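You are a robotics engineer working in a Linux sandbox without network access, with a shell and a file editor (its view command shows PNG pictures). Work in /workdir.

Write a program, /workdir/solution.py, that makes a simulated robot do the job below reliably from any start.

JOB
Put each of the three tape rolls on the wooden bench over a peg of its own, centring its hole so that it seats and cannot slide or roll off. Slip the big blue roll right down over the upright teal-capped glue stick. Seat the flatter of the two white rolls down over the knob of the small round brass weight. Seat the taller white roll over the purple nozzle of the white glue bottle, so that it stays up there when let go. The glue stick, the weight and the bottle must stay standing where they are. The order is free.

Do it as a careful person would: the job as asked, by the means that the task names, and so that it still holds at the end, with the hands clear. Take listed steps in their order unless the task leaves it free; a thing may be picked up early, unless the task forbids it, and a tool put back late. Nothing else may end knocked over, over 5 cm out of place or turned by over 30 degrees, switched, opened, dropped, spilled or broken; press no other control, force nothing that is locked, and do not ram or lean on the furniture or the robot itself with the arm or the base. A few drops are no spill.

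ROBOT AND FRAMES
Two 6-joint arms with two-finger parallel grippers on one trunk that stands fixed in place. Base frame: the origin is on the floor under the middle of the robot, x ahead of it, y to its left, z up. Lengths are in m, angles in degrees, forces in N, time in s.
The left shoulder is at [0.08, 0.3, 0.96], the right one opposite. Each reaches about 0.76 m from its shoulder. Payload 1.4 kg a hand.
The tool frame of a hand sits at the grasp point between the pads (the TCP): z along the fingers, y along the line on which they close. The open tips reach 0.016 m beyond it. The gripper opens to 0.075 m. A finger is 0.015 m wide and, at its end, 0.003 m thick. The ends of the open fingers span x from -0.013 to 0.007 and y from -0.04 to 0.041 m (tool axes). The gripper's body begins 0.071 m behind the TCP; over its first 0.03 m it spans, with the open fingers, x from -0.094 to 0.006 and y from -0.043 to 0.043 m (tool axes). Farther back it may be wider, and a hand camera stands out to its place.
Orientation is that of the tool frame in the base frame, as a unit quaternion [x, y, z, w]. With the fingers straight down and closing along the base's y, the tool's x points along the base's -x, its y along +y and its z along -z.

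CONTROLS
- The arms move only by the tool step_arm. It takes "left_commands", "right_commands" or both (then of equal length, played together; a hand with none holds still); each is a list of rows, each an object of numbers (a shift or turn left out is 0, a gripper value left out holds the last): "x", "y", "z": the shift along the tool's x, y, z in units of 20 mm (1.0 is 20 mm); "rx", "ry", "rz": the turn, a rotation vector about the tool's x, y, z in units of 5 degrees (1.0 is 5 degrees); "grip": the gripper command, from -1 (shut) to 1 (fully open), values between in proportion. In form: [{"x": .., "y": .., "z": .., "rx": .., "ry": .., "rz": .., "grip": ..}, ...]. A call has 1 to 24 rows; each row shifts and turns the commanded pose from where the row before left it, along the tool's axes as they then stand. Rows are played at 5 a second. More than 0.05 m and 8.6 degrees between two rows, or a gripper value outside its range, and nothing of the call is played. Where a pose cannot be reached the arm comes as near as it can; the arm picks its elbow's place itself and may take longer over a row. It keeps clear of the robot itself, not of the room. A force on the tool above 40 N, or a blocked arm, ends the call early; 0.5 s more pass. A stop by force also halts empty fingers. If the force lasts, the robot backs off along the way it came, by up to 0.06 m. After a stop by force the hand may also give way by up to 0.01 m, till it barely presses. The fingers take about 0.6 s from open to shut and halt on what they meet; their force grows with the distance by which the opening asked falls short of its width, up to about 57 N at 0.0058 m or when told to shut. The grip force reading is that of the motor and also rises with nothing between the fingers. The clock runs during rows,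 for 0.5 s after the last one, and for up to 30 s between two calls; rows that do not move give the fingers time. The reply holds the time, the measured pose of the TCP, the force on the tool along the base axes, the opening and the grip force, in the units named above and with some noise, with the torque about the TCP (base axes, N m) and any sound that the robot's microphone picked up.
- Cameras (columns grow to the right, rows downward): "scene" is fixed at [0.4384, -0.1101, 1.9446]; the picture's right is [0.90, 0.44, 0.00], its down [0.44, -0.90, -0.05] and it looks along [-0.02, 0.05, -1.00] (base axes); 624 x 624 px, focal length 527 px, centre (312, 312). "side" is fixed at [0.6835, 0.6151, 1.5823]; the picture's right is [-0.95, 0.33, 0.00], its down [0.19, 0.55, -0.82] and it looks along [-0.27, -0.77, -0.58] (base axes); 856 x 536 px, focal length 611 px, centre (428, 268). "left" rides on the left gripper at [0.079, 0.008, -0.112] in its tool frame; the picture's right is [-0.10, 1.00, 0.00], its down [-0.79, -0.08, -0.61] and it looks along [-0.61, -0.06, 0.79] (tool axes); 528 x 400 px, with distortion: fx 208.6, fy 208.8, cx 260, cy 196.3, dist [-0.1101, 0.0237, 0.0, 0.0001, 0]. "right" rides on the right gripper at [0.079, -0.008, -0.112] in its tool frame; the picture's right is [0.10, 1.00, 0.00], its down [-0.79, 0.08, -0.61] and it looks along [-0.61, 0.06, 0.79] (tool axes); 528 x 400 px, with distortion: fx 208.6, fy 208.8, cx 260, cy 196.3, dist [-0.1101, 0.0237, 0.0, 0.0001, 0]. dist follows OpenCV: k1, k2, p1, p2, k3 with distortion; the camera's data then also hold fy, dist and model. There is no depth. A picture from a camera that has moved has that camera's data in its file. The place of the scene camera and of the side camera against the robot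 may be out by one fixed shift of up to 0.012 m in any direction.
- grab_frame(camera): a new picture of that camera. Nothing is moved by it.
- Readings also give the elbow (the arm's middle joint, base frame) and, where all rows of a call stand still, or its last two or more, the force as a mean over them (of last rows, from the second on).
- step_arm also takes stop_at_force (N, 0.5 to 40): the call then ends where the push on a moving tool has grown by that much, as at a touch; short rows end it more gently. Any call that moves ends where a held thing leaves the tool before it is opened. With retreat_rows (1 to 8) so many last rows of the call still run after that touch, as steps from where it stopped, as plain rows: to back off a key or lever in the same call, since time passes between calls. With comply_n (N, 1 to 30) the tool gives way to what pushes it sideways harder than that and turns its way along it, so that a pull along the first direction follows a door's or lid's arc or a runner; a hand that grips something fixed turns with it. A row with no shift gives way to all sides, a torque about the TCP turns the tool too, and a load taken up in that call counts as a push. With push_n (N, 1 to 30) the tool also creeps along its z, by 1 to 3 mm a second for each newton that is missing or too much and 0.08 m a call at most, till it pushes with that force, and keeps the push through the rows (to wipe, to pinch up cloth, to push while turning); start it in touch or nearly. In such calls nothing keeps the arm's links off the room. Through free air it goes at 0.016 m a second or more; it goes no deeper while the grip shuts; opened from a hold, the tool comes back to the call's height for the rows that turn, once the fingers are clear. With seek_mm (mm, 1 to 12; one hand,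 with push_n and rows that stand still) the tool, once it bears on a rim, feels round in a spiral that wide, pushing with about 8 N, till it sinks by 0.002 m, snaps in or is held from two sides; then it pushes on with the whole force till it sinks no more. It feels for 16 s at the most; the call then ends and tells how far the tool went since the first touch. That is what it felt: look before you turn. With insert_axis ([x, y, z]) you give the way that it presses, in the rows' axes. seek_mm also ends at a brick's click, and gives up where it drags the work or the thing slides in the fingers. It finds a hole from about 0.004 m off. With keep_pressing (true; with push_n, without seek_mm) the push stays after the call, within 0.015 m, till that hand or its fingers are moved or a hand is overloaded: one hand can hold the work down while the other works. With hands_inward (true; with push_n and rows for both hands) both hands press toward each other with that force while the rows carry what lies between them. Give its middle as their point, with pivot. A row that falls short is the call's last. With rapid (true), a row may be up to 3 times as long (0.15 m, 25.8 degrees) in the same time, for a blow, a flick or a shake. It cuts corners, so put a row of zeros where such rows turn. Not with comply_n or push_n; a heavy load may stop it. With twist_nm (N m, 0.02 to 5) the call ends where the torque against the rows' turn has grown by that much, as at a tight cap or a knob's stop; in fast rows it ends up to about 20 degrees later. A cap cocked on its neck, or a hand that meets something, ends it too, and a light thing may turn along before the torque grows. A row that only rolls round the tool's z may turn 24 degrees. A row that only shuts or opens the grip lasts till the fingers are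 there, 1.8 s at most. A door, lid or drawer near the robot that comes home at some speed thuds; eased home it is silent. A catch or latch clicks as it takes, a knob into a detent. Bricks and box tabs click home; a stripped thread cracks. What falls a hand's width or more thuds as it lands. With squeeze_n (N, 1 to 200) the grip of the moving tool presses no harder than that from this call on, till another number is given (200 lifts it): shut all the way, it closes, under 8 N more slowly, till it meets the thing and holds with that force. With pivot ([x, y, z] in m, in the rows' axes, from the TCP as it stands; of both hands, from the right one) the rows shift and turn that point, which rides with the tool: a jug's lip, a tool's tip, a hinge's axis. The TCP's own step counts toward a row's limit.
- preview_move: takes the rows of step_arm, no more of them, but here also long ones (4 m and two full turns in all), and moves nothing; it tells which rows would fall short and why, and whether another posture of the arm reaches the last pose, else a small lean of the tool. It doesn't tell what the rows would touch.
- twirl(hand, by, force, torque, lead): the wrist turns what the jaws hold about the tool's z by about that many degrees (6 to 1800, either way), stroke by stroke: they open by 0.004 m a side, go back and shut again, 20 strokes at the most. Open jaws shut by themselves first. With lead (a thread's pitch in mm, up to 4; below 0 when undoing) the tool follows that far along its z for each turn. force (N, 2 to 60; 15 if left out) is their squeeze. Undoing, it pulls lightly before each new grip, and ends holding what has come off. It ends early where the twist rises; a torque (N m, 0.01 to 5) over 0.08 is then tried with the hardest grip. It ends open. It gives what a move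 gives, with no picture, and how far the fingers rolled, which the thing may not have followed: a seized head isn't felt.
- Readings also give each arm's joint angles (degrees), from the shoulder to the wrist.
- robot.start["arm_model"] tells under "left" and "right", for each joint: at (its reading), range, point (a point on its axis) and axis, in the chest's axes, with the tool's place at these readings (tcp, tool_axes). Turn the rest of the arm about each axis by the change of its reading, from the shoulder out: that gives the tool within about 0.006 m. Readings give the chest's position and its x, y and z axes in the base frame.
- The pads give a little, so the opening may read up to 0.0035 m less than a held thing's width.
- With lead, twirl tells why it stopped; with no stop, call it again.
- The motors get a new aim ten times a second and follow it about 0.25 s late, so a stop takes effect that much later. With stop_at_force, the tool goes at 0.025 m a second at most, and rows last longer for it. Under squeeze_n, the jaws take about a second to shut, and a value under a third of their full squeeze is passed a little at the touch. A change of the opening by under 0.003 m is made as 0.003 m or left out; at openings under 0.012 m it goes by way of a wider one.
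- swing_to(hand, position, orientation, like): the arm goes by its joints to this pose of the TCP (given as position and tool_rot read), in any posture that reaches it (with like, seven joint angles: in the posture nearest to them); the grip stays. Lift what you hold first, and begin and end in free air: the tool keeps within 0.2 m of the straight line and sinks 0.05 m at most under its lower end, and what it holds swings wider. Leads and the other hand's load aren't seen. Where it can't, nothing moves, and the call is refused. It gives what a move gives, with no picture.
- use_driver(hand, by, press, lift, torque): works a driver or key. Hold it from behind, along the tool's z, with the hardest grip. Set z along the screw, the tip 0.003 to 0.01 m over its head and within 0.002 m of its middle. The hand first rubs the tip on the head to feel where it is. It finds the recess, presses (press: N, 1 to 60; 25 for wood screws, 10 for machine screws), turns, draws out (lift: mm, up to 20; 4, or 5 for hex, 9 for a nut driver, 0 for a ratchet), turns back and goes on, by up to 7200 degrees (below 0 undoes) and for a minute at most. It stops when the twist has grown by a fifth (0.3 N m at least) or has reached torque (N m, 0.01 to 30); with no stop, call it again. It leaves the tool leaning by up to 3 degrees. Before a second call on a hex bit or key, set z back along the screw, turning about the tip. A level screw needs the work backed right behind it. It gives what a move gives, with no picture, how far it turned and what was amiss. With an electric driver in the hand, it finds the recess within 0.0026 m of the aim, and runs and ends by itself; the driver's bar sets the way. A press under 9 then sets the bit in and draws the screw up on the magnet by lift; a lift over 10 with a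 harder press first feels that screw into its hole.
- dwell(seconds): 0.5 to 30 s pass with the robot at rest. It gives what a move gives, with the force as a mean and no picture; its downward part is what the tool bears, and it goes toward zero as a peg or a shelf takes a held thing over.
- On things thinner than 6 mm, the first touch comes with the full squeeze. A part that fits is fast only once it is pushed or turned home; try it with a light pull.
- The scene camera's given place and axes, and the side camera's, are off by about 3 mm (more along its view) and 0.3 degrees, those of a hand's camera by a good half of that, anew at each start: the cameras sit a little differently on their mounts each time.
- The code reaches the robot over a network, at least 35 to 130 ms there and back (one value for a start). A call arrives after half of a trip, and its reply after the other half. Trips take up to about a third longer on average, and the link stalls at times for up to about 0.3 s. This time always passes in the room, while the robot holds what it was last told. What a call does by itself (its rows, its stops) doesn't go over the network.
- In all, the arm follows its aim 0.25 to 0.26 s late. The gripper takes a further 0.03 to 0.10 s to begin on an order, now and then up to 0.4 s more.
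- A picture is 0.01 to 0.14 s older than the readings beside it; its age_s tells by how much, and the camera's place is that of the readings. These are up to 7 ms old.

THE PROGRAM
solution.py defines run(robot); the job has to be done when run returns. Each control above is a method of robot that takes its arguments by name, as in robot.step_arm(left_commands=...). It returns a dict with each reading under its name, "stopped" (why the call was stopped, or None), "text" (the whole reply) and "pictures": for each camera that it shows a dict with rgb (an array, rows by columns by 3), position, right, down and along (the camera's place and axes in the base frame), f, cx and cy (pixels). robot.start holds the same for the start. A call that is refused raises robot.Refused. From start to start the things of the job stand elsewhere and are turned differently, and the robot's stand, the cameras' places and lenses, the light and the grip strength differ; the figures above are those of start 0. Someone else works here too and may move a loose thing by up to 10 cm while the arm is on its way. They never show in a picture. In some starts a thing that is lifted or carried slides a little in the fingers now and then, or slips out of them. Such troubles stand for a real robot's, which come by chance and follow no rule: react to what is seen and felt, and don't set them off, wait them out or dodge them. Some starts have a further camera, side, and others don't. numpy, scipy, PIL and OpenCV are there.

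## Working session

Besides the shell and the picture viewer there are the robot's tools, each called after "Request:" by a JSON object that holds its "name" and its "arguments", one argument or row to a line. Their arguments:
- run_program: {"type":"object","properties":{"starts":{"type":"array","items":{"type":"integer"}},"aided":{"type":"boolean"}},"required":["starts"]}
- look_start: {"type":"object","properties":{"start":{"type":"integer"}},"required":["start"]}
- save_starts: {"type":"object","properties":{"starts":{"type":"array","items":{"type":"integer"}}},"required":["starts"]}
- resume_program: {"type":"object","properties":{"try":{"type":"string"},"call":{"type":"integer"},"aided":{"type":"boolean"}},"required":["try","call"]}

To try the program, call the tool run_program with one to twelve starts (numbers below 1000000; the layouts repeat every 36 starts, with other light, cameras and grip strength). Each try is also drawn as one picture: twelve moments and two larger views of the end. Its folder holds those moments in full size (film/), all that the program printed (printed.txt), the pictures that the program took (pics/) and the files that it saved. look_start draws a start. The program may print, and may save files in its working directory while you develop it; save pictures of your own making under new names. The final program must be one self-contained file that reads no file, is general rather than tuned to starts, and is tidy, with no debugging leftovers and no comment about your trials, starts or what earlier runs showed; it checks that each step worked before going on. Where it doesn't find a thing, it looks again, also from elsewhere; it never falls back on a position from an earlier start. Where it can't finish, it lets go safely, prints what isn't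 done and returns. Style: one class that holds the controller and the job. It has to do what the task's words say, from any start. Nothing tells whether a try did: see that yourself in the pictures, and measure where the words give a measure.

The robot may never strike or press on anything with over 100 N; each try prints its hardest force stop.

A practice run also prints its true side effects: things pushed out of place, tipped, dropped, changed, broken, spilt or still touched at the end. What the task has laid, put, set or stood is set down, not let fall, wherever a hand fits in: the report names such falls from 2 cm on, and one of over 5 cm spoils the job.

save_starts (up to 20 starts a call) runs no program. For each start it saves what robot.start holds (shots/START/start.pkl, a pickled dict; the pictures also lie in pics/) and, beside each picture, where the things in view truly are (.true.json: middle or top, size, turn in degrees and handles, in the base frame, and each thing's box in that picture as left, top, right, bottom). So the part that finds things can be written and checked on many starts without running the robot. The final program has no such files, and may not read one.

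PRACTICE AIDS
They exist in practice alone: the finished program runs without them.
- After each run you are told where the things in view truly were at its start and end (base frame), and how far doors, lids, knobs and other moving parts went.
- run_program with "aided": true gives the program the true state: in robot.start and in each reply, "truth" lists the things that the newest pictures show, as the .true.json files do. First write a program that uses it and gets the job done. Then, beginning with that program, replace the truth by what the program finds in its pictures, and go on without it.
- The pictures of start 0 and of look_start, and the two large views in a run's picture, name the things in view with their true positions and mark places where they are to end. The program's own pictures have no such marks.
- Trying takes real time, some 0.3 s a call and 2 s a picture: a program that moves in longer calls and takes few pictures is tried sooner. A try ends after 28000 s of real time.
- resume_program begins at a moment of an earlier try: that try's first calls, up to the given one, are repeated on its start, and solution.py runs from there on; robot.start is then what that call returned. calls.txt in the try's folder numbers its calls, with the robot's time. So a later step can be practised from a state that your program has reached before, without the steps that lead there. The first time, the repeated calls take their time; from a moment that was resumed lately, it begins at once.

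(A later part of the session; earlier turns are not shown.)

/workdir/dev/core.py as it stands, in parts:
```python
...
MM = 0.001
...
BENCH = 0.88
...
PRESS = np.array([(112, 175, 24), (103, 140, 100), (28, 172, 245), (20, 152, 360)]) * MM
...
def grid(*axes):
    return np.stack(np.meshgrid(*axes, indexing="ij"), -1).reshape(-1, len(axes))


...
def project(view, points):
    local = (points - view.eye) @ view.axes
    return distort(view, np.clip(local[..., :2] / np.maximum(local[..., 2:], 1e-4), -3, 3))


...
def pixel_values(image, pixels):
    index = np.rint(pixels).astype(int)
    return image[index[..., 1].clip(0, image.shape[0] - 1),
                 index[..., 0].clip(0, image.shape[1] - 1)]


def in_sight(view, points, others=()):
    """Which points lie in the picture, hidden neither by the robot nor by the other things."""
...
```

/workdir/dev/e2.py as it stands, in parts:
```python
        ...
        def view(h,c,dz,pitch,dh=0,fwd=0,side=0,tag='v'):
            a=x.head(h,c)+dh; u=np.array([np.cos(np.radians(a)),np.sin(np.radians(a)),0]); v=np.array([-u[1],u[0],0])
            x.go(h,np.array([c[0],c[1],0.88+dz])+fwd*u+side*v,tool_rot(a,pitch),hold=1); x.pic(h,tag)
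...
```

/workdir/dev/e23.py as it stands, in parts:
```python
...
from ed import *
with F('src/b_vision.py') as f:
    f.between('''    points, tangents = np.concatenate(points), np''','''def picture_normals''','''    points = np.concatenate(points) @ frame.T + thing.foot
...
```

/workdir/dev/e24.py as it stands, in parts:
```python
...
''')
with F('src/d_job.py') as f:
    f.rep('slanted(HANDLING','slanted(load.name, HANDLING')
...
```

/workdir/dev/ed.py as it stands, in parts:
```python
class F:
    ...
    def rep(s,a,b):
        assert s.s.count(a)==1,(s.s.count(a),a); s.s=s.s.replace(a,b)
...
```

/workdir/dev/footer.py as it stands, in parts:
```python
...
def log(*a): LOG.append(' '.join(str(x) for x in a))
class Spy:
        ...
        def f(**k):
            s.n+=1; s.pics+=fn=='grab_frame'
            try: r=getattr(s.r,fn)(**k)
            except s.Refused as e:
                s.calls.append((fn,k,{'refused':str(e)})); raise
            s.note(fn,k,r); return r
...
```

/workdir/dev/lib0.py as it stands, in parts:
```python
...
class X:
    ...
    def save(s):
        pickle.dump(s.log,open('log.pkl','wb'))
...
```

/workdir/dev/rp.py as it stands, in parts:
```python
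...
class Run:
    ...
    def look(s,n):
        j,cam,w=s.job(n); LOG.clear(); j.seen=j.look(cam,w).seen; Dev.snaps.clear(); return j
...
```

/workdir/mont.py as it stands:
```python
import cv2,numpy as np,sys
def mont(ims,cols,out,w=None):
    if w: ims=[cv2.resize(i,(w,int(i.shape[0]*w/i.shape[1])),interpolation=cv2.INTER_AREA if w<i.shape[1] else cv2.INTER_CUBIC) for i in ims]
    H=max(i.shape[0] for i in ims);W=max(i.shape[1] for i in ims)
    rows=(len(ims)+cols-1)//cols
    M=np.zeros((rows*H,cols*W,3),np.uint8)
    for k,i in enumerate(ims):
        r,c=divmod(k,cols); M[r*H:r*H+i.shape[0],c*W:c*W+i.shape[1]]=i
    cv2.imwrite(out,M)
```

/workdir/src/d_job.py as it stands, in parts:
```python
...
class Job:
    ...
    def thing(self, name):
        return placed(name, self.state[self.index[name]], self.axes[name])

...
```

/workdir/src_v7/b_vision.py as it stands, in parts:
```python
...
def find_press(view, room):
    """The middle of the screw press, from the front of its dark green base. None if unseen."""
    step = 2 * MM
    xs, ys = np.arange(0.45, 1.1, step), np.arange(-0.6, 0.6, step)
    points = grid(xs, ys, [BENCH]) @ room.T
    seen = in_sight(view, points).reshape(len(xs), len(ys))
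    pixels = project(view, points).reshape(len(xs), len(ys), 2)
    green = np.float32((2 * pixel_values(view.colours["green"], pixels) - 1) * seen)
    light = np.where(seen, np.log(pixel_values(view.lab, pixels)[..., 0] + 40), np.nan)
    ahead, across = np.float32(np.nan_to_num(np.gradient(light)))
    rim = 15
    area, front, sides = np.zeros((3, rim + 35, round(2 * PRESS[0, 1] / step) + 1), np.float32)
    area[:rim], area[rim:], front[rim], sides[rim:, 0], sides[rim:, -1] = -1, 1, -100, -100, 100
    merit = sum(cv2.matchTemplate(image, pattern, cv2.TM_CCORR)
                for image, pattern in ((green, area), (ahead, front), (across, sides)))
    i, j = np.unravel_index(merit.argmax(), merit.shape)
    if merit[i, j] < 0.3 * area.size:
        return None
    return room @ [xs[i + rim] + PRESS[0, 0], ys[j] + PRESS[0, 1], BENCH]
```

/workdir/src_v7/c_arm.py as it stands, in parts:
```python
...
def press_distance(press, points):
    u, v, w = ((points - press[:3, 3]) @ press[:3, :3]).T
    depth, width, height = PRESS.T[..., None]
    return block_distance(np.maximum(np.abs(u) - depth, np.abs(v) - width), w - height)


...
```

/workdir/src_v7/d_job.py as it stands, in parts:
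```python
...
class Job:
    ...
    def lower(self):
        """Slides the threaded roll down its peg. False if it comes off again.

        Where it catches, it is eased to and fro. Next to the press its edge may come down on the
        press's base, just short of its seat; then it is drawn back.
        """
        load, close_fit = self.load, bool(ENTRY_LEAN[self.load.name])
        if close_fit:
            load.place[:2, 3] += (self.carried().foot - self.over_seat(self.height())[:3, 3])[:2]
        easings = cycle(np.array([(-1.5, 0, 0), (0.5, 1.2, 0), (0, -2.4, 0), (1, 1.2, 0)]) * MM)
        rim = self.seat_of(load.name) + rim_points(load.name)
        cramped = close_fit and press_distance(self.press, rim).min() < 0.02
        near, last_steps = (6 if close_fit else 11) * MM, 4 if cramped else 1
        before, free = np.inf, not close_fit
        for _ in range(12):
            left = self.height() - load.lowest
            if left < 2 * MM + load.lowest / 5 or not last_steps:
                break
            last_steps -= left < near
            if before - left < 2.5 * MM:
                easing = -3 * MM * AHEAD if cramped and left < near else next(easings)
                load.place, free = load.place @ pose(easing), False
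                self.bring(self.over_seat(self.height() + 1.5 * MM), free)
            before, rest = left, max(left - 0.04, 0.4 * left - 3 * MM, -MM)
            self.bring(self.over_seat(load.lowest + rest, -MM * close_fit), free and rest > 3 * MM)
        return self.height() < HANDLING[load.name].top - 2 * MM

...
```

View /workdir/v/a.png

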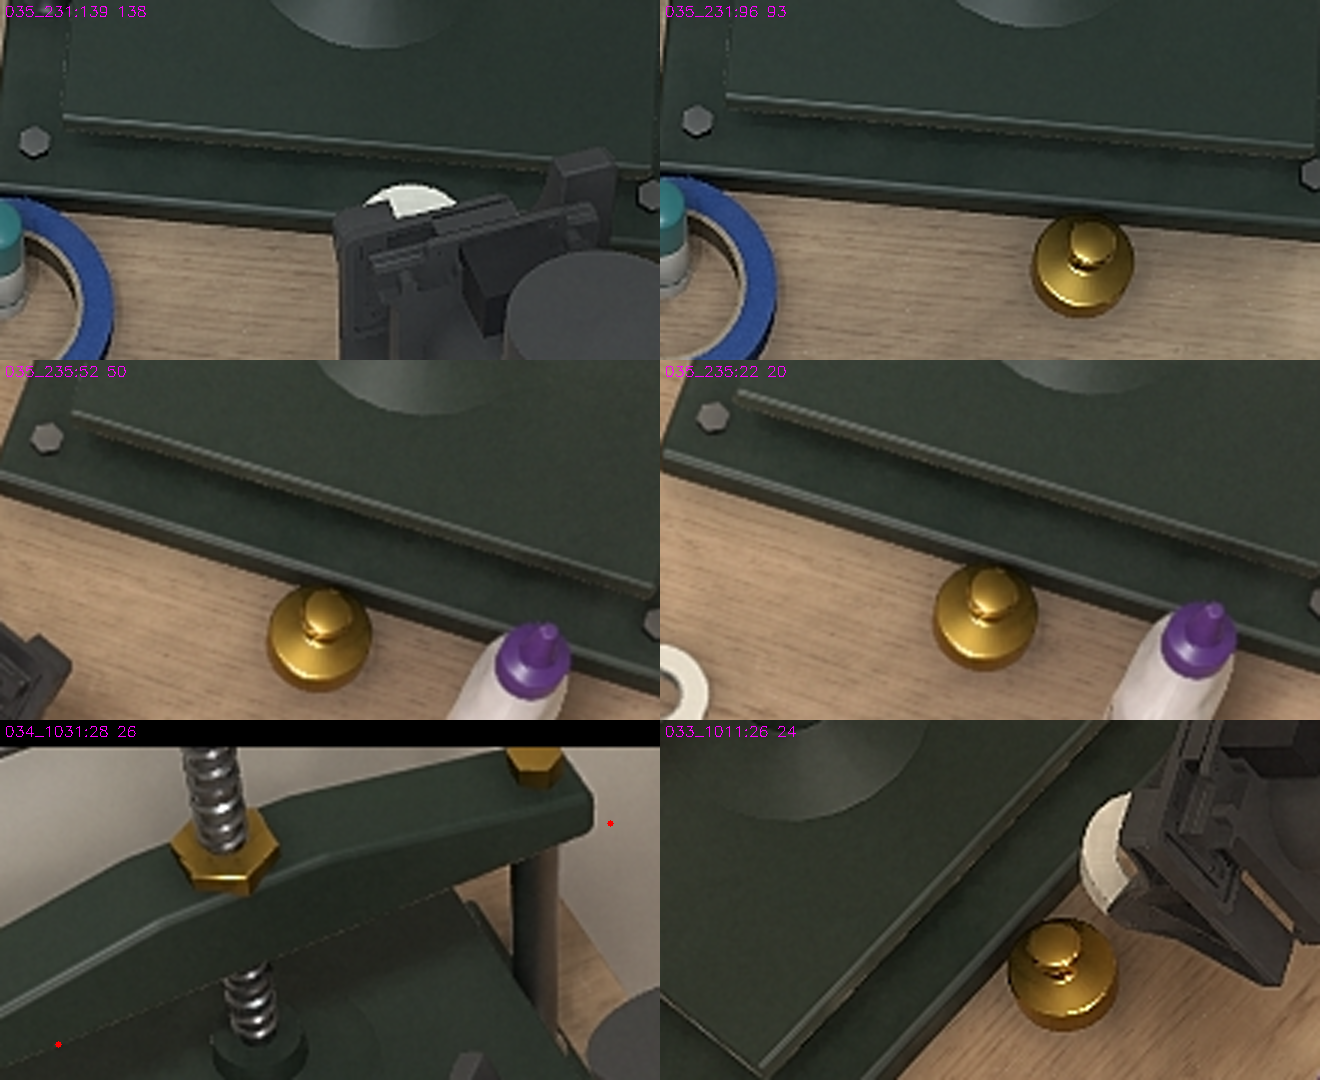

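```bash
cd /workdir && cat > dev/pr3.py <<'EOF'
# cache scene views for press tests
import sys; sys.path+=['/workdir/dev']
from rp import *
from multiprocessing import Pool
N={'blue roll':'masking tape','glue stick':'glue stick','flat roll':'narrow tape roll','weight':'brass paper weight','tall roll':'medium tape roll','bottle':'glue bottle'}
def one(d):
    out=[]
    try: r=Run(os.path.basename(d))
    except Exception as e: return out
    for n in sorted(r.snaps):
        if r.snaps[n][0]!='scene': continue
        j=r.look(n); v=j.view
        errs=[j.thing(k).foot[:2]-np.array(j.robot.truth[N[k]]['centre'][:2]) for k in ('weight','blue roll','flat roll','glue stick') if k in j.seen and k in j.axes and N[k] in j.robot.truth]
        if not errs or 'right press bench drawer' not in j.robot.truth: continue
        ref=np.array(j.robot.truth['right press bench drawer']['centre'])+np.r_[np.median(errs,0),0]
        vv=Record(eye=v.eye,axes=v.axes,focal=v.focal,centre=v.centre,dist=v.dist,covered=v.covered,lab=v.lab[...,:1].astype(np.float16),colours={'green':v.colours['green'].astype(np.float16)})
        out.append((os.path.basename(d),n,vv,j.room,ref,bool(j.load)))
    return out
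if __name__=='__main__':
    ds=sorted(sum((glob.glob('/workdir/runs/'+a+'*') for a in sys.argv[1:]),[]))
    with Pool(os.cpu_count()) as p: res=sum(p.map(one,ds,1),[])
    pickle.dump(res,open('/workdir/cache/press.pkl','wb')); print(len(res))
EOF
nproc; df -h . | tail -1; time OMP_NUM_THREADS=1 OPENBLAS_NUM_THREADS=1 python3 dev/pr3.py 032 033 034 035
```

```text
2
/dev/vda        252G  7.3G   74G   9% /
383
real	2m9.895s
user	3m51.229s
sys	0m6.591s
```

```bash
cd /workdir && cat > dev/pr4.py <<'EOF'
import sys; sys.path+=['/workdir/dev']
from rp import *
res=pickle.load(open('/workdir/cache/press.pkl','rb'))
def fp(view, room, band, wf):
    step = 2 * MM
    xs, ys = np.arange(0.45, 1.1, step), np.arange(-0.6, 0.6, step)
    points = grid(xs, ys, [BENCH]) @ room.T
    seen = in_sight(view, points).reshape(len(xs), len(ys))
    pixels = project(view, points).reshape(len(xs), len(ys), 2)
    green = np.float32((2 * pixel_values(view.colours["green"], pixels) - 1) * seen)
    light = np.where(seen, np.log(np.float32(pixel_values(view.lab, pixels)[..., 0]) + 40), np.nan)
    ahead, across = np.float32(np.nan_to_num(np.gradient(light)))
    rim = 15
    out=[]
    for b,w in zip(band,wf):
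        area, front, sides = np.zeros((3, rim + 35, round(2 * PRESS[0, 1] / step) + 1), np.float32)
        area[:rim], area[rim+b:], front[rim], sides[rim:, 0], sides[rim:, -1] = -1, 1, -w, -100, 100
        merit = sum(cv2.matchTemplate(image, pattern, cv2.TM_CCORR)
                    for image, pattern in ((green, area), (ahead, front), (across, sides)))
        i, j = np.unravel_index(merit.argmax(), merit.shape)
        out.append((room @ [xs[i + rim] + PRESS[0, 0], ys[j] + PRESS[0, 1], BENCH], merit[i,j]/area.size))
    return out
B=(0,6,6,8);W=(100,100,200,100)
R=[]
for d,n,v,room,ref,load in res:
    R.append([[*((m-ref)@room*1e3)[:2],q] for m,q in fp(v,room,B,W)])
R=np.array(R); load=np.array([r[5] for r in res]); np.save('/workdir/cache/pressR.npy',R)
for k in range(len(B)):
    for ld in (0,1):
        x=R[load==ld,k]
        print(B[k],W[k],'load',ld,'u',np.percentile(x[:,0],[0,2,10,50,90,98,100]).round(1),'v',np.percentile(x[:,1],[0,2,50,98,100]).round(1),'merit',np.percentile(x[:,2],[0,5,50]).round(2))
EOF
python3 dev/pr4.py
```

```text
0 100 load 0 u [208.2 209.2 210.2 211.3 212.6 222.1 227.4] v [-233.8 -232.7 -222.8 -215.  -213.8] merit [1.  1.1 1.2]
0 100 load 1 u [208.1 209.1 210.  211.3 212.7 224.2 471.2] v [-327.  -233.3 -223.1 -215.2 -214.2] merit [0.6 1.  1.2]
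6 100 load 0 u [208.2 208.6 209.8 211.1 212.2 213.5 214.8] v [-243.7 -233.3 -222.8 -215.  -213.8] merit [1.  1.1 1.2]
6 100 load 1 u [208.  208.5 209.8 210.9 212.2 212.8 214.9] v [-233.8 -233.2 -223.1 -215.2 -214.2] merit [0.6 0.9 1.2]
6 200 load 0 u [208.2 208.6 209.8 211.  212.1 213.2 214.8] v [-233.8 -232.7 -222.9 -215.  -213.8] merit [1.1 1.3 1.6]
6 200 load 1 u [208.  208.5 209.7 210.8 212.2 212.8 214.9] v [-233.8 -232.2 -223.1 -215.2 -214.2] merit [0.7 1.1 1.6]
8 100 load 0 u [208.2 208.6 209.8 211.1 212.2 213.5 214.8] v [-243.7 -233.3 -222.8 -215.  -213.8] merit [0.9 1.1 1.2]
8 100 load 1 u [208.  208.5 209.7 210.8 212.2 212.8 214.9] v [-233.8 -233.2 -223.1 -215.2 -214.2] merit [0.6 0.9 1.2]
```

```bash
cd /workdir && cp -r src src_v8 && cp src_v7/d_job.py src/d_job.py && diff -r src src_v7; python3 - <<'EOF'
import sys; sys.path.append('/workdir/dev')
from ed import *
with F('src/b_vision.py') as f:
    f.rep('''    rim = 15
    area, front, sides = np.zeros((3, rim + 35, round(2 * PRESS[0, 1] / step) + 1), np.float32)
    area[:rim], area[rim:], front[rim], sides[rim:, 0], sides[rim:, -1] = -1, 1, -100, -100, 100
''','''    rim, top = 15, 21
    area, front, sides = np.zeros((3, rim + 35, round(2 * PRESS[0, 1] / step) + 1), np.float32)
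    area[:rim], area[top:], front[rim], sides[rim:, 0], sides[rim:, -1] = -1, 1, -200, -100, 100
''')
    f.rep('if merit[i, j] < 0.3 * area.size:','if merit[i, j] < 0.6 * area.size:')
with F('src/d_job.py') as f:
    f.rep('press_distance(self.press, rim).min() < 0.02','press_distance(self.press, rim).min() < 8 * MM')
EOF
sed -n 730,760p src/d_job.py; python3 build.py; cat src/c_arm.py
```

```text
        self.follow(load.arm, pose(np.outer(heights - leaning, UP)) @ path @ load.grasp, free=False)
        return self.height() < top - 2 * MM

    def lower(self):
        """Slides the threaded roll down its peg. False if it comes off again.

        Where it catches, it is eased to and fro. Next to the press its edge may come down on the
        press's base, just short of its seat; then it is drawn back.
        """
        load, close_fit = self.load, bool(ENTRY_LEAN[self.load.name])
        if close_fit:
            load.place[:2, 3] += (self.carried().foot - self.over_seat(self.height())[:3, 3])[:2]
        easings = cycle(np.array([(-1.5, 0, 0), (0.5, 1.2, 0), (0, -2.4, 0), (1, 1.2, 0)]) * MM)
        rim = self.seat_of(load.name) + rim_points(load.name)
        cramped = close_fit and press_distance(self.press, rim).min() < 8 * MM
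        near, last_steps = (6 if close_fit else 11) * MM, 4 if cramped else 1
        before, free = np.inf, not close_fit
        for _ in range(12):
            left = self.height() - load.lowest
            if left < 2 * MM + load.lowest / 5 or not last_steps:
                break
            last_steps -= left < near
            if before - left < 2.5 * MM:
                easing = -3 * MM * AHEAD if cramped and left < near else next(easings)
                load.place, free = load.place @ pose(easing), False
                self.bring(self.over_seat(self.height() + 1.5 * MM), free)
            before, rest = left, max(left - 0.04, 0.4 * left - 3 * MM, -MM)
            self.bring(self.over_seat(load.lowest + rest, -MM * close_fit), free and rest > 3 * MM)
        return self.height() < HANDLING[load.name].top - 2 * MM

    def let_go(self, floor, rise=0.0):
# ---------------------------------------------------------------- arms

def link_frames(arm, joints):
    """The frame at the end of each link; the last is the tool's."""
    frames = [pose(SHOULDER[arm])]
    for i, (axis, link) in enumerate(zip(JOINT_AXES, LINKS)):
        frames.append(frames[-1] @ swivel(axis, joints[..., i]) @ pose(link))
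    return np.stack(frames[1:])


def solve_joints(arm, tool):
    """The joint angles for a tool pose, elbow up. Out of reach, it stops at its limit."""
    wrist = tool[..., :3, 3] - tool[..., :3, :3] @ LINKS[5] - SHOULDER[arm]
    yaw = np.arctan2(wrist[..., 1], wrist[..., 0])
    local = turn_about(UP, -yaw) @ tool[..., :3, :3]
    slope = np.arctan2(local[..., 0, 2], local[..., 2, 2]) % (2 * np.pi)
    offset, upper, fore, last = norm(LINKS[:4])
    out = norm(wrist[..., :2]) - offset - last * np.sin(slope)
    up = wrist[..., 2] - last * np.cos(slope)
    cosine = (out ** 2 + up ** 2 - upper ** 2 - fore ** 2) / (2 * upper * fore)
    elbow = np.arccos(np.clip(cosine, -1, np.cos(JOINT_LIMITS[2, 0])))
    shoulder = np.arctan2(out, up) - np.arctan2(fore * np.sin(elbow), upper + fore * np.cos(elbow))
    return np.stack([yaw, shoulder, elbow, slope - shoulder - elbow,
                     -np.arcsin(np.clip(local[..., 1, 2], -1, 1)),
                     np.arctan2(local[..., 1, 0], local[..., 1, 1])], -1)


def joint_margins(joints):
    return np.minimum(joints - JOINT_LIMITS[:, 0], JOINT_LIMITS[:, 1] - joints)


def overhangs(arm, joints):
    """How far out the tool is from each joint: the joints sag in proportion."""
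    ends = link_frames(arm, joints)[..., :2, 3]
    return np.moveaxis(norm(np.roll(ends, 1, axis=0) - ends[-1]), 0, -1)


def hand_parts(opening, mount):
    """The hand as a list of convex parts in the tool frame, each as points with a radius."""
    finger = np.array([(x, opening / 2 + y, z)
                       for z, far, near, thickness in np.r_[FINGER, (FINGER[1:] + FINGER[:-1]) / 2]
                       for x in np.linspace(far, near, int((near - far) / 0.014) + 2)
                       for y in (0, thickness)])
    body = grid(np.linspace(-94, 6, 8), np.linspace(-43, 43, 7), [-71, -88]) * MM
    rails = grid(np.linspace(-94, -20, 6), np.linspace(-36, 36, 6), [-58, -71]) * MM
    motor = np.linspace((-44, 0, -110), (-44, 0, -170), 4) * MM
    bracket = np.linspace(mount[:3, 3] - 20 * MM * mount[:3, 2], motor[1], 9)
    camera = transform(mount, grid([-16, 0, 16], [-11.5, 11.5], [-27, -12, 3]) * MM)
    return [(finger, 0), (finger * [1, -1, 1], 0), (np.r_[body, rails], 0), (motor, 0.034),
            (bracket, 0.013), (camera, 0)]


def arm_parts(frames, opening, mount):
    """The whole arm as such parts, given the frames of its links."""
    upper = np.linspace(-LINKS[1], 0, 7)
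    fore = np.linspace(-LINKS[2] - 0.04 * AHEAD, 0, 7)
    wrist = np.array([(0, 0, -74), (0, 0, -37), (0, 0, 0), (-60, 0, 0), (-55, 0, -50)]) * MM
    links = [(1, upper, 0.045), (2, fore, 0.045), (3, wrist, 0.04)]
    links += [(5, points, radius) for points, radius in hand_parts(opening, mount)]
    return [(transform(frames[i], points), radius) for i, points, radius in links]


def rim_points(name):
    shape = SHAPES[name]
    return np.r_[circle(shape.radius, 0, 24), circle(shape.radius, shape.height, 24)]


def block_distance(side, top):
    """The signed distance to the nearest of some blocks, from those to their sides and tops."""
    outside = np.sqrt(np.maximum(side, 0) ** 2 + np.maximum(top, 0) ** 2)
    return (outside + np.minimum(np.maximum(side, top), 0)).min(0)


def before_bench(press, points):
    return (press[:3, 3] - points) @ press[:3, 0] - PRESS_TO_BENCH_EDGE


def press_distance(press, points):
    u, v, w = ((points - press[:3, 3]) @ press[:3, :3]).T
    depth, width, height = PRESS.T[..., None]
    return block_distance(np.maximum(np.abs(u) - depth, np.abs(v) - width), w - height)


def thing_distance(thing, points):
    x, y, z = (points - thing.foot).T
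    radius, height = thing.shape.columns.T[..., None]
    height = height + radius * norm(thing.axis[:2])
    return block_distance(np.sqrt(x * x + y * y) - radius, z - height)


def clearances(parts, things, press):
    """The gap of each part to the bench, to the press and to each thing: [..., part, obstacle].

    Wide gaps are only roughly measured.
    """
    obstacles = [partial(press_distance, press)] + [partial(thing_distance, t) for t in things]
    table = []
    for points, radius in parts:
        clouds = points.reshape(-1, *points.shape[-2:])
        spans = norm(clouds[0] - clouds[0, :, None]).max(1)
        gaps = [np.maximum(clouds[..., 2] - BENCH, before_bench(press, clouds)).min(1)]
        for distance in obstacles:
            gap = distance(clouds[:, spans.argmin()]) - spans.min()
            near = gap - radius < 0.03
            gap[near] = distance(clouds[near].reshape(-1, 3)).reshape(-1, len(spans)).min(1)
            gaps.append(gap)
        table.append(np.stack(gaps, -1).reshape(*points.shape[:-2], -1) - radius)
    return np.stack(table, -2)


def crowding(gaps):
    """A cost that grows as parts come near to obstacles."""
    costs = 6 * np.exp(-np.maximum(gaps, 0) / (4 * MM)) - 25 * np.minimum(gaps, 0) / MM
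    return costs.sum((-1, -2))


def grasps_of(roll, pitches, pinch):
    """Tool poses in the roll's frame, with the fingers pitched forward from straight down."""
    handling, frames = HANDLING[roll], swivel(LEFT, np.pi - pitches)
    tip = frames[:, 2, :3] @ (LOWER_TIP - PAD)
    pads = np.outer(handling.tip - tip, UP) + pinch
    return pose(pads) @ frames @ pose(-PAD)


def straight_down():
    return pose(np.outer([0, 0.015, 0.035, 0.06], UP))


def leaning(roll, heights, leans):
    """Poses of a roll at these heights, leant back by these angles."""
    shifts = np.multiply.outer(HANDLING[roll].pivot * np.sin(leans), AHEAD)
    return pose(np.multiply.outer(heights, UP) + shifts, turn_about(LEFT, -leans))


def descent(roll, heights, lowest):
    """The roll's poses at these heights over its seat, if it is to be let go at the lowest.

    Higher up it leans back, which keeps it in reach. A close fit goes on near side first, and
    is nearly level by the time it is let go.
    """
    entering = np.clip(heights / (HANDLING[roll].top - 5 * MM), 0, 1) - lowest / 0.028
    return leaning(roll, heights, LEAN_PER_HEIGHT * heights + ENTRY_LEAN[roll] * entering)


def slanted(roll, radius, leans):
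    """Poses of a roll that leans back by these angles and rests on its edge at this radius."""
    return leaning(roll, radius * np.abs(np.sin(leans)), leans)


def cover(view, parts, margin):
    """Marks the pixels that these parts of the robot may take up."""
    for points, radius in parts:
        depth = (points - view.eye) @ view.axes[:, 2]
        ahead = depth > radius + 0.02
        if ahead.any():
            hull = cv2.convexHull(np.int32(np.rint(project(view, points[ahead]))))
            width = 2 * (radius + margin) * view.focal[0] / depth[ahead].mean()
            cv2.fillConvexPoly(view.covered, hull, 1)
            cv2.polylines(view.covered, [hull], True, 1, int(width) + 1)
```

Request:
{"name": "run_program", "arguments": {
  "starts": [375,411,447,343,379,415,219,255,1032,1033,1034,1035],
  "aided": true
}}

```text
start 375: the program ran to its end; ended at 238 s after 105 calls; force stops 0; side effects: none; picture: runs/036_start375/film.png
truly, at the start (base frame, m): masking tape middle [0.501, 0.143, 0.892], turned 120.0 degrees; glue stick middle [0.659, 0.072, 0.928], turned 114.0 degrees; narrow tape roll middle [0.44, -0.018, 0.886], turned 176.0 degrees; brass paper weight middle [0.68, -0.134, 0.902], turned 31.0 degrees; medium tape roll middle [0.526, -0.176, 0.892], turned 82.0 degrees; glue bottle middle [0.531, -0.083, 0.967], turned 129.0 degrees; light pad middle [0.61, 0.51, 0.888], turned -90.0 degrees; right press bench drawer middle [0.608, 0.133, 0.741], slid to 0.0 (shut 0.0, open 0.385); light pad key middle [0.52, 0.662, 0.897], slid to -0.0 (shut 0.0, open 0.002)
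truly, at the end (base frame, m): masking tape middle [0.646, 0.073, 0.892], turned 99.0 degrees; glue stick middle [0.659, 0.072, 0.928], turned 114.0 degrees; narrow tape roll middle [0.672, -0.136, 0.907], turned 155.0 degrees; brass paper weight middle [0.677, -0.135, 0.902], turned 30.0 degrees; medium tape roll middle [0.532, -0.082, 1.042], turned 71.0 degrees; glue bottle middle [0.531, -0.083, 0.967], turned 129.0 degrees; light pad middle [0.61, 0.51, 0.888], turned -90.0 degrees
truly, parts that move: right press bench drawer slides from 0 (shut) to 385 (open) mm: 0 at the start, 0 to 0 on the way, 0 at the end; light pad key slides from 0 (shut) to 2 (open) mm: -0 at the start, -0 to -0 on the way, -0 at the end; screw press platen slides from 0 (shut) to 60 (open) mm: 0 at the start, 0 to 0 on the way, 0 at the end; screw press bar turns from 0 (shut) to 200 (open) degrees: 0 at the start, 0 to 0 on the way, 0 at the end
calls 105 pics 39 t 237.0 real 387

start 411: the program ran to its end; ended at 223 s after 106 calls; force stops 0; side effects: none; picture: runs/036_start411/film.png
truly, at the start (base frame, m): masking tape middle [0.501, 0.143, 0.892], turned 120.0 degrees; glue stick middle [0.659, 0.072, 0.928], turned 114.0 degrees; narrow tape roll middle [0.44, -0.018, 0.886], turned 176.0 degrees; brass paper weight middle [0.68, -0.134, 0.902], turned 31.0 degrees; medium tape roll middle [0.526, -0.176, 0.892], turned 82.0 degrees; glue bottle middle [0.531, -0.083, 0.967], turned 129.0 degrees; light pad middle [0.61, 0.51, 0.888], turned -90.0 degrees; right press bench drawer middle [0.608, 0.133, 0.741], slid to 0.0 (shut 0.0, open 0.385); light pad key middle [0.52, 0.662, 0.897], slid to -0.0 (shut 0.0, open 0.002)
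truly, at the end (base frame, m): masking tape middle [0.642, 0.072, 0.892], turned 99.0 degrees; glue stick middle [0.659, 0.072, 0.928], turned 114.0 degrees; narrow tape roll middle [0.671, -0.137, 0.907], turned 155.0 degrees; brass paper weight middle [0.676, -0.135, 0.902], turned 30.0 degrees; medium tape roll middle [0.532, -0.083, 1.042], turned 73.0 degrees; glue bottle middle [0.531, -0.083, 0.967], turned 129.0 degrees; light pad middle [0.61, 0.51, 0.888], turned -90.0 degrees
truly, parts that move: right press bench drawer slides from 0 (shut) to 385 (open) mm: 0 at the start, 0 to 0 on the way, 0 at the end; light pad key slides from 0 (shut) to 2 (open) mm: -0 at the start, -0 to -0 on the way, -0 at the end; screw press platen slides from 0 (shut) to 60 (open) mm: 0 at the start, 0 to 0 on the way, 0 at the end; screw press bar turns from 0 (shut) to 200 (open) degrees: 0 at the start, 0 to 0 on the way, 0 at the end
calls 106 pics 37 t 222.8 real 365

start 447: the program ran to its end; ended at 235 s after 112 calls; force stops 0; side effects: none; picture: runs/036_start447/film.png
truly, at the start (base frame, m): masking tape middle [0.501, 0.143, 0.892], turned 120.0 degrees; glue stick middle [0.659, 0.072, 0.928], turned 114.0 degrees; narrow tape roll middle [0.44, -0.018, 0.886], turned 176.0 degrees; brass paper weight middle [0.68, -0.134, 0.902], turned 31.0 degrees; medium tape roll middle [0.526, -0.176, 0.892], turned 82.0 degrees; glue bottle middle [0.531, -0.083, 0.967], turned 129.0 degrees; light pad middle [0.61, 0.51, 0.888], turned -90.0 degrees; right press bench drawer middle [0.608, 0.133, 0.741], slid to 0.0 (shut 0.0, open 0.385); light pad key middle [0.52, 0.662, 0.897], slid to -0.0 (shut 0.0, open 0.002)
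truly, at the end (base frame, m): masking tape middle [0.648, 0.073, 0.892], turned 99.0 degrees; glue stick middle [0.659, 0.072, 0.928], turned 114.0 degrees; narrow tape roll middle [0.676, -0.135, 0.907], turned 156.0 degrees; brass paper weight middle [0.678, -0.134, 0.902], turned 31.0 degrees; medium tape roll middle [0.531, -0.084, 1.042], turned 72.0 degrees; glue bottle middle [0.531, -0.083, 0.967], turned 129.0 degrees; light pad middle [0.61, 0.51, 0.888], turned -90.0 degrees
truly, parts that move: right press bench drawer slides from 0 (shut) to 385 (open) mm: 0 at the start, 0 to 0 on the way, 0 at the end; light pad key slides from 0 (shut) to 2 (open) mm: -0 at the start, -0 to -0 on the way, -0 at the end; screw press platen slides from 0 (shut) to 60 (open) mm: 0 at the start, 0 to 0 on the way, 0 at the end; screw press bar turns from 0 (shut) to 200 (open) degrees: 0 at the start, 0 to 0 on the way, 0 at the end
calls 112 pics 43 t 235.3 real 384

start 343: the program ran to its end; ended at 253 s after 110 calls; force stops 0; side effects: none; picture: runs/036_start343/film.png
truly, at the start (base frame, m): masking tape middle [0.504, 0.221, 0.892], turned -77.0 degrees; glue stick middle [0.609, 0.197, 0.928], turned -165.0 degrees; narrow tape roll middle [0.541, 0.096, 0.886], turned 114.0 degrees; brass paper weight middle [0.63, -0.042, 0.902], turned 137.0 degrees; medium tape roll middle [0.49, -0.159, 0.892], turned -89.0 degrees; glue bottle middle [0.593, -0.13, 0.967], turned -9.0 degrees; right press bench drawer middle [0.558, 0.183, 0.741], slid to 0.0 (shut 0.0, open 0.385); light pad middle [0.56, 0.56, 0.888], turned -90.0 degrees; light pad key middle [0.47, 0.712, 0.897], slid to -0.0 (shut 0.0, open 0.002); silicone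 release board middle [0.75, 0.255, 0.88], turned 0.0 degrees
truly, at the end (base frame, m): masking tape middle [0.604, 0.193, 0.893], turned -87.0 degrees; glue stick middle [0.609, 0.197, 0.928], turned -165.0 degrees; narrow tape roll middle [0.626, -0.04, 0.907], turned 116.0 degrees; brass paper weight middle [0.626, -0.04, 0.902], turned 136.0 degrees; medium tape roll middle [0.593, -0.129, 1.042], turned -90.0 degrees; glue bottle middle [0.593, -0.13, 0.967], turned -9.0 degrees; light pad middle [0.56, 0.56, 0.888], turned -90.0 degrees
truly, parts that move: right press bench drawer slides from 0 (shut) to 385 (open) mm: 0 at the start, 0 to 0 on the way, 0 at the end; light pad key slides from 0 (shut) to 2 (open) mm: -0 at the start, -0 to -0 on the way, -0 at the end; screw press platen slides from 0 (shut) to 60 (open) mm: 0 at the start, 0 to 0 on the way, 0 at the end; screw press bar turns from 0 (shut) to 200 (open) degrees: 0 at the start, 0 to 0 on the way, 0 at the end
calls 110 pics 34 t 252.7 real 438

start 379: the program ran to its end; ended at 252 s after 113 calls; force stops 0; side effects: none; picture: runs/036_start379/film.png
truly, at the start (base frame, m): masking tape middle [0.504, 0.221, 0.892], turned -77.0 degrees; glue stick middle [0.609, 0.197, 0.928], turned -165.0 degrees; narrow tape roll middle [0.541, 0.096, 0.886], turned 114.0 degrees; brass paper weight middle [0.63, -0.042, 0.902], turned 137.0 degrees; medium tape roll middle [0.49, -0.159, 0.892], turned -89.0 degrees; glue bottle middle [0.593, -0.13, 0.967], turned -9.0 degrees; right press bench drawer middle [0.558, 0.183, 0.741], slid to 0.0 (shut 0.0, open 0.385); light pad middle [0.56, 0.56, 0.888], turned -90.0 degrees; light pad key middle [0.47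, 0.712, 0.897], slid to -0.0 (shut 0.0, open 0.002); silicone release board middle [0.75, 0.255, 0.88], turned 0.0 degrees
truly, at the end (base frame, m): masking tape middle [0.611, 0.203, 0.893], turned -88.0 degrees; glue stick middle [0.609, 0.197, 0.928], turned -165.0 degrees; narrow tape roll middle [0.625, -0.038, 0.907], turned 116.0 degrees; brass paper weight middle [0.627, -0.04, 0.902], turned 137.0 degrees; medium tape roll middle [0.594, -0.131, 1.042], turned -91.0 degrees; glue bottle middle [0.593, -0.13, 0.967], turned -9.0 degrees; light pad middle [0.56, 0.56, 0.888], turned -90.0 degrees
truly, parts that move: right press bench drawer slides from 0 (shut) to 385 (open) mm: 0 at the start, 0 to 0 on the way, 0 at the end; light pad key slides from 0 (shut) to 2 (open) mm: -0 at the start, -0 to -0 on the way, -0 at the end; screw press platen slides from 0 (shut) to 60 (open) mm: 0 at the start, 0 to 0 on the way, 0 at the end; screw press bar turns from 0 (shut) to 200 (open) degrees: 0 at the start, 0 to 0 on the way, 0 at the end
calls 113 pics 36 t 252.0 real 420

start 415: the program ran to its end; ended at 226 s after 99 calls; force stops 0; side effects: none; picture: runs/036_start415/film.png
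truly, at the start (base frame, m): masking tape middle [0.504, 0.221, 0.892], turned -77.0 degrees; glue stick middle [0.609, 0.197, 0.928], turned -165.0 degrees; narrow tape roll middle [0.541, 0.096, 0.886], turned 114.0 degrees; brass paper weight middle [0.63, -0.042, 0.902], turned 137.0 degrees; medium tape roll middle [0.49, -0.159, 0.892], turned -89.0 degrees; glue bottle middle [0.593, -0.13, 0.967], turned -9.0 degrees; right press bench drawer middle [0.558, 0.183, 0.741], slid to 0.0 (shut 0.0, open 0.385); light pad middle [0.56, 0.56, 0.888], turned -90.0 degrees; light pad key middle [0.47, 0.712, 0.897], slid to -0.0 (shut 0.0, open 0.002); silicone release board middle [0.75, 0.255, 0.88], turned 0.0 degrees
truly, at the end (base frame, m): masking tape middle [0.612, 0.203, 0.893], turned -74.0 degrees; glue stick middle [0.609, 0.197, 0.928], turned -165.0 degrees; narrow tape roll middle [0.625, -0.039, 0.907], turned 116.0 degrees; brass paper weight middle [0.627, -0.041, 0.902], turned 137.0 degrees; medium tape roll middle [0.593, -0.13, 1.042], turned -90.0 degrees; glue bottle middle [0.593, -0.13, 0.967], turned -9.0 degrees; light pad middle [0.56, 0.56, 0.888], turned -90.0 degrees
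truly, parts that move: right press bench drawer slides from 0 (shut) to 385 (open) mm: 0 at the start, 0 to 0 on the way, 0 at the end; light pad key slides from 0 (shut) to 2 (open) mm: -0 at the start, -0 to -0 on the way, -0 at the end; screw press platen slides from 0 (shut) to 60 (open) mm: 0 at the start, 0 to 0 on the way, 0 at the end; screw press bar turns from 0 (shut) to 200 (open) degrees: 0 at the start, 0 to 0 on the way, 0 at the end
calls 99 pics 34 t 226.2 real 410

start 219: the program ran to its end; ended at 215 s after 100 calls; force stops 0; side effects: none; picture: runs/036_start219/film.png
truly, at the start (base frame, m): masking tape middle [0.507, 0.066, 0.892], turned -65.0 degrees; glue stick middle [0.623, -0.053, 0.928], turned 76.0 degrees; narrow tape roll middle [0.417, -0.116, 0.886], turned -8.0 degrees; brass paper weight middle [0.678, -0.137, 0.902], turned 133.0 degrees; medium tape roll middle [0.529, -0.27, 0.892], turned -42.0 degrees; glue bottle middle [0.503, -0.138, 0.967], turned -113.0 degrees; light pad middle [0.61, 0.46, 0.888], turned -90.0 degrees; light pad key middle [0.52, 0.612, 0.897], slid to -0.0 (shut 0.0, open 0.002); right press bench drawer middle [0.608, 0.083, 0.741], slid to 0.0 (shut 0.0, open 0.385)
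truly, at the end (base frame, m): masking tape middle [0.618, -0.049, 0.892], turned -94.0 degrees; glue stick middle [0.623, -0.053, 0.928], turned 76.0 degrees; narrow tape roll middle [0.679, -0.136, 0.907], turned -10.0 degrees; brass paper weight middle [0.679, -0.137, 0.902], turned 133.0 degrees; medium tape roll middle [0.502, -0.138, 1.042], turned -26.0 degrees; glue bottle middle [0.503, -0.138, 0.967], turned -113.0 degrees; light pad middle [0.61, 0.46, 0.888], turned -90.0 degrees; light pad key middle [0.52, 0.612, 0.897], slid to -0.0 (shut 0.0, open 0.002)
truly, parts that move: light pad key slides from 0 (shut) to 2 (open) mm: -0 at the start, -0 to -0 on the way, -0 at the end; right press bench drawer slides from 0 (shut) to 385 (open) mm: 0 at the start, 0 to 0 on the way, 0 at the end; screw press platen slides from 0 (shut) to 60 (open) mm: 0 at the start, 0 to 0 on the way, 0 at the end; screw press bar turns from 0 (shut) to 200 (open) degrees: 0 at the start, 0 to 0 on the way, 0 at the end
calls 100 pics 35 t 214.6 real 340

start 255: the program ran to its end; ended at 218 s after 98 calls; force stops 0; side effects: none; picture: runs/036_start255/film.png
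truly, at the start (base frame, m): masking tape middle [0.507, 0.066, 0.892], turned -65.0 degrees; glue stick middle [0.623, -0.053, 0.928], turned 76.0 degrees; narrow tape roll middle [0.417, -0.116, 0.886], turned -8.0 degrees; brass paper weight middle [0.678, -0.137, 0.902], turned 133.0 degrees; medium tape roll middle [0.529, -0.27, 0.892], turned -42.0 degrees; glue bottle middle [0.503, -0.138, 0.967], turned -113.0 degrees; light pad middle [0.61, 0.46, 0.888], turned -90.0 degrees; light pad key middle [0.52, 0.612, 0.897], slid to -0.0 (shut 0.0, open 0.002); right press bench drawer middle [0.608, 0.083, 0.741], slid to 0.0 (shut 0.0, open 0.385)
truly, at the end (base frame, m): masking tape middle [0.621, -0.05, 0.892], turned -80.0 degrees; glue stick middle [0.623, -0.053, 0.928], turned 76.0 degrees; narrow tape roll middle [0.677, -0.137, 0.907], turned -11.0 degrees; brass paper weight middle [0.678, -0.137, 0.902], turned 133.0 degrees; medium tape roll middle [0.503, -0.138, 1.042], turned -26.0 degrees; glue bottle middle [0.503, -0.138, 0.967], turned -113.0 degrees; light pad middle [0.61, 0.46, 0.888], turned -90.0 degrees; light pad key middle [0.52, 0.612, 0.897], slid to -0.0 (shut 0.0, open 0.002)
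truly, parts that move: light pad key slides from 0 (shut) to 2 (open) mm: -0 at the start, -0 to -0 on the way, -0 at the end; right press bench drawer slides from 0 (shut) to 385 (open) mm: 0 at the start, 0 to 0 on the way, 0 at the end; screw press platen slides from 0 (shut) to 60 (open) mm: 0 at the start, 0 to 0 on the way, 0 at the end; screw press bar turns from 0 (shut) to 200 (open) degrees: 0 at the start, 0 to 0 on the way, 0 at the end
calls 98 pics 35 t 217.6 real 348

start 1032: the program ran to its end; ended at 225 s after 99 calls; force stops 0; side effects: none; picture: runs/036_start1032/film.png
truly, at the start (base frame, m): masking tape middle [0.495, 0.2, 0.892], turned 0.0 degrees; glue stick middle [0.493, 0.098, 0.928], turned -81.0 degrees; narrow tape roll middle [0.404, 0.029, 0.886], turned 124.0 degrees; brass paper weight middle [0.668, 0.034, 0.902], turned 110.0 degrees; medium tape roll middle [0.468, -0.117, 0.892], turned -58.0 degrees; glue bottle middle [0.61, -0.202, 0.967], turned 11.0 degrees; light pad middle [0.61, 0.51, 0.888], turned -90.0 degrees; right press bench drawer middle [0.608, 0.133, 0.741], slid to 0.0 (shut 0.0, open 0.385); light pad key middle [0.52, 0.662, 0.897], slid to -0.0 (shut 0.0, open 0.002)
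truly, at the end (base frame, m): masking tape middle [0.489, 0.094, 0.892], turned 11.0 degrees; glue stick middle [0.493, 0.098, 0.928], turned -81.0 degrees; narrow tape roll middle [0.668, 0.034, 0.907], turned 159.0 degrees; brass paper weight middle [0.668, 0.034, 0.902], turned 110.0 degrees; medium tape roll middle [0.609, -0.201, 1.042], turned -73.0 degrees; glue bottle middle [0.61, -0.202, 0.967], turned 11.0 degrees; light pad middle [0.61, 0.51, 0.888], turned -90.0 degrees
truly, parts that move: right press bench drawer slides from 0 (shut) to 385 (open) mm: 0 at the start, 0 to 0 on the way, 0 at the end; light pad key slides from 0 (shut) to 2 (open) mm: -0 at the start, -0 to -0 on the way, -0 at the end; screw press platen slides from 0 (shut) to 60 (open) mm: 0 at the start, 0 to 0 on the way, 0 at the end; screw press bar turns from 0 (shut) to 200 (open) degrees: 0 at the start, 0 to 0 on the way, 0 at the end
calls 99 pics 34 t 224.4 real 356

start 1033: the program ran to its end; ended at 206 s after 94 calls; force stops 0; side effects: none; picture: runs/036_start1033/film.png
truly, at the start (base frame, m): masking tape middle [0.548, 0.259, 0.892], turned -79.0 degrees; glue stick middle [0.556, 0.163, 0.928], turned -3.0 degrees; narrow tape roll middle [0.475, 0.067, 0.886], turned -101.0 degrees; brass paper weight middle [0.42, -0.084, 0.902], turned -157.0 degrees; medium tape roll middle [0.53, -0.116, 0.892], turned 77.0 degrees; glue bottle middle [0.574, -0.208, 0.967], turned 31.0 degrees; light pad middle [0.56, 0.51, 0.888], turned -90.0 degrees; right press bench drawer middle [0.558, 0.133, 0.741], slid to 0.0 (shut 0.0, open 0.385); silicone release board middle [0.75, 0.205, 0.88], turned 0.0 degrees
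truly, at the end (base frame, m): masking tape middle [0.554, 0.171, 0.892], turned -90.0 degrees; glue stick middle [0.556, 0.163, 0.928], turned -3.0 degrees; narrow tape roll middle [0.42, -0.084, 0.907], turned -118.0 degrees; brass paper weight middle [0.42, -0.084, 0.902], turned -157.0 degrees; medium tape roll middle [0.574, -0.208, 1.042], turned 77.0 degrees; glue bottle middle [0.574, -0.208, 0.967], turned 31.0 degrees; light pad middle [0.56, 0.51, 0.888], turned -90.0 degrees
truly, parts that move: right press bench drawer slides from 0 (shut) to 385 (open) mm: 0 at the start, 0 to 0 on the way, 0 at the end; light pad key slides from 0 (shut) to 2 (open) mm: -0 at the start, -0 to -0 on the way, -0 at the end; screw press platen slides from 0 (shut) to 60 (open) mm: 0 at the start, 0 to 0 on the way, 0 at the end; screw press bar turns from 0 (shut) to 200 (open) degrees: 0 at the start, 0 to 0 on the way, 0 at the end
calls 94 pics 34 t 206.2 real 325

start 1034: the program ran to its end; ended at 208 s after 97 calls; force stops 0; side effects: none; picture: runs/036_start1034/film.png
truly, at the start (base frame, m): masking tape middle [0.458, 0.139, 0.892], turned -57.0 degrees; glue stick middle [0.639, 0.089, 0.928], turned 119.0 degrees; narrow tape roll middle [0.498, 0.004, 0.886], turned -138.0 degrees; brass paper weight middle [0.647, -0.102, 0.902], turned -161.0 degrees; medium tape roll middle [0.511, -0.141, 0.892], turned -180.0 degrees; glue bottle middle [0.584, -0.294, 0.967], turned -85.0 degrees; light pad middle [0.61, 0.51, 0.888], turned -90.0 degrees; right press bench drawer middle [0.608, 0.133, 0.741], slid to 0.0 (shut 0.0, open 0.385); light pad key middle [0.52, 0.662, 0.897], slid to -0.0 (shut 0.0, open 0.002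)
truly, at the end (base frame, m): masking tape middle [0.636, 0.084, 0.892], turned -55.0 degrees; glue stick middle [0.639, 0.089, 0.928], turned 119.0 degrees; narrow tape roll middle [0.648, -0.102, 0.907], turned -152.0 degrees; brass paper weight middle [0.647, -0.102, 0.902], turned -161.0 degrees; medium tape roll middle [0.587, -0.295, 1.042], turned 161.0 degrees; glue bottle middle [0.584, -0.294, 0.967], turned -85.0 degrees; light pad middle [0.61, 0.51, 0.888], turned -90.0 degrees
truly, parts that move: right press bench drawer slides from 0 (shut) to 385 (open) mm: 0 at the start, 0 to 0 on the way, 0 at the end; light pad key slides from 0 (shut) to 2 (open) mm: -0 at the start, -0 to -0 on the way, -0 at the end; screw press platen slides from 0 (shut) to 60 (open) mm: 0 at the start, 0 to 0 on the way, 0 at the end; screw press bar turns from 0 (shut) to 200 (open) degrees: 0 at the start, 0 to 0 on the way, 0 at the end
calls 97 pics 34 t 207.6 real 360

start 1035: the program ran to its end; ended at 361 s after 155 calls; force stops 0; side effects: none; picture: runs/036_start1035/film.png
truly, at the start (base frame, m): masking tape middle [0.533, 0.172, 0.892], turned -114.0 degrees; glue stick middle [0.57, 0.016, 0.928], turned -127.0 degrees; narrow tape roll middle [0.554, -0.066, 0.886], turned -176.0 degrees; brass paper weight middle [0.624, -0.055, 0.902], turned -170.0 degrees; medium tape roll middle [0.51, -0.263, 0.892], turned 32.0 degrees; glue bottle middle [0.633, -0.21, 0.967], turned -98.0 degrees; light pad middle [0.61, 0.51, 0.888], turned -90.0 degrees; right press bench drawer middle [0.608, 0.133, 0.741], slid to 0.0 (shut 0.0, open 0.385); light pad key middle [0.52, 0.662, 0.897], slid to -0.0 (shut 0.0, open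 0.002)
truly, at the end (base frame, m): masking tape middle [0.569, 0.023, 0.892], turned -119.0 degrees; glue stick middle [0.57, 0.016, 0.928], turned -127.0 degrees; narrow tape roll middle [0.645, -0.142, 0.907], turned 134.0 degrees; brass paper weight middle [0.644, -0.142, 0.902], turned -178.0 degrees; medium tape roll middle [0.631, -0.212, 1.042], turned 33.0 degrees; glue bottle middle [0.63, -0.213, 0.967], turned -93.0 degrees
truly, parts that move: right press bench drawer slides from 0 (shut) to 385 (open) mm: 0 at the start, 0 to 0 on the way, 0 at the end; light pad key slides from 0 (shut) to 2 (open) mm: -0 at the start, -0 to -0 on the way, -0 at the end; screw press platen slides from 0 (shut) to 60 (open) mm: 0 at the start, 0 to 0 on the way, 0 at the end; screw press bar turns from 0 (shut) to 200 (open) degrees: 0 at the start, 0 to 0 on the way, 0 at the end
calls 155 pics 47 t 361.1 real 492
```

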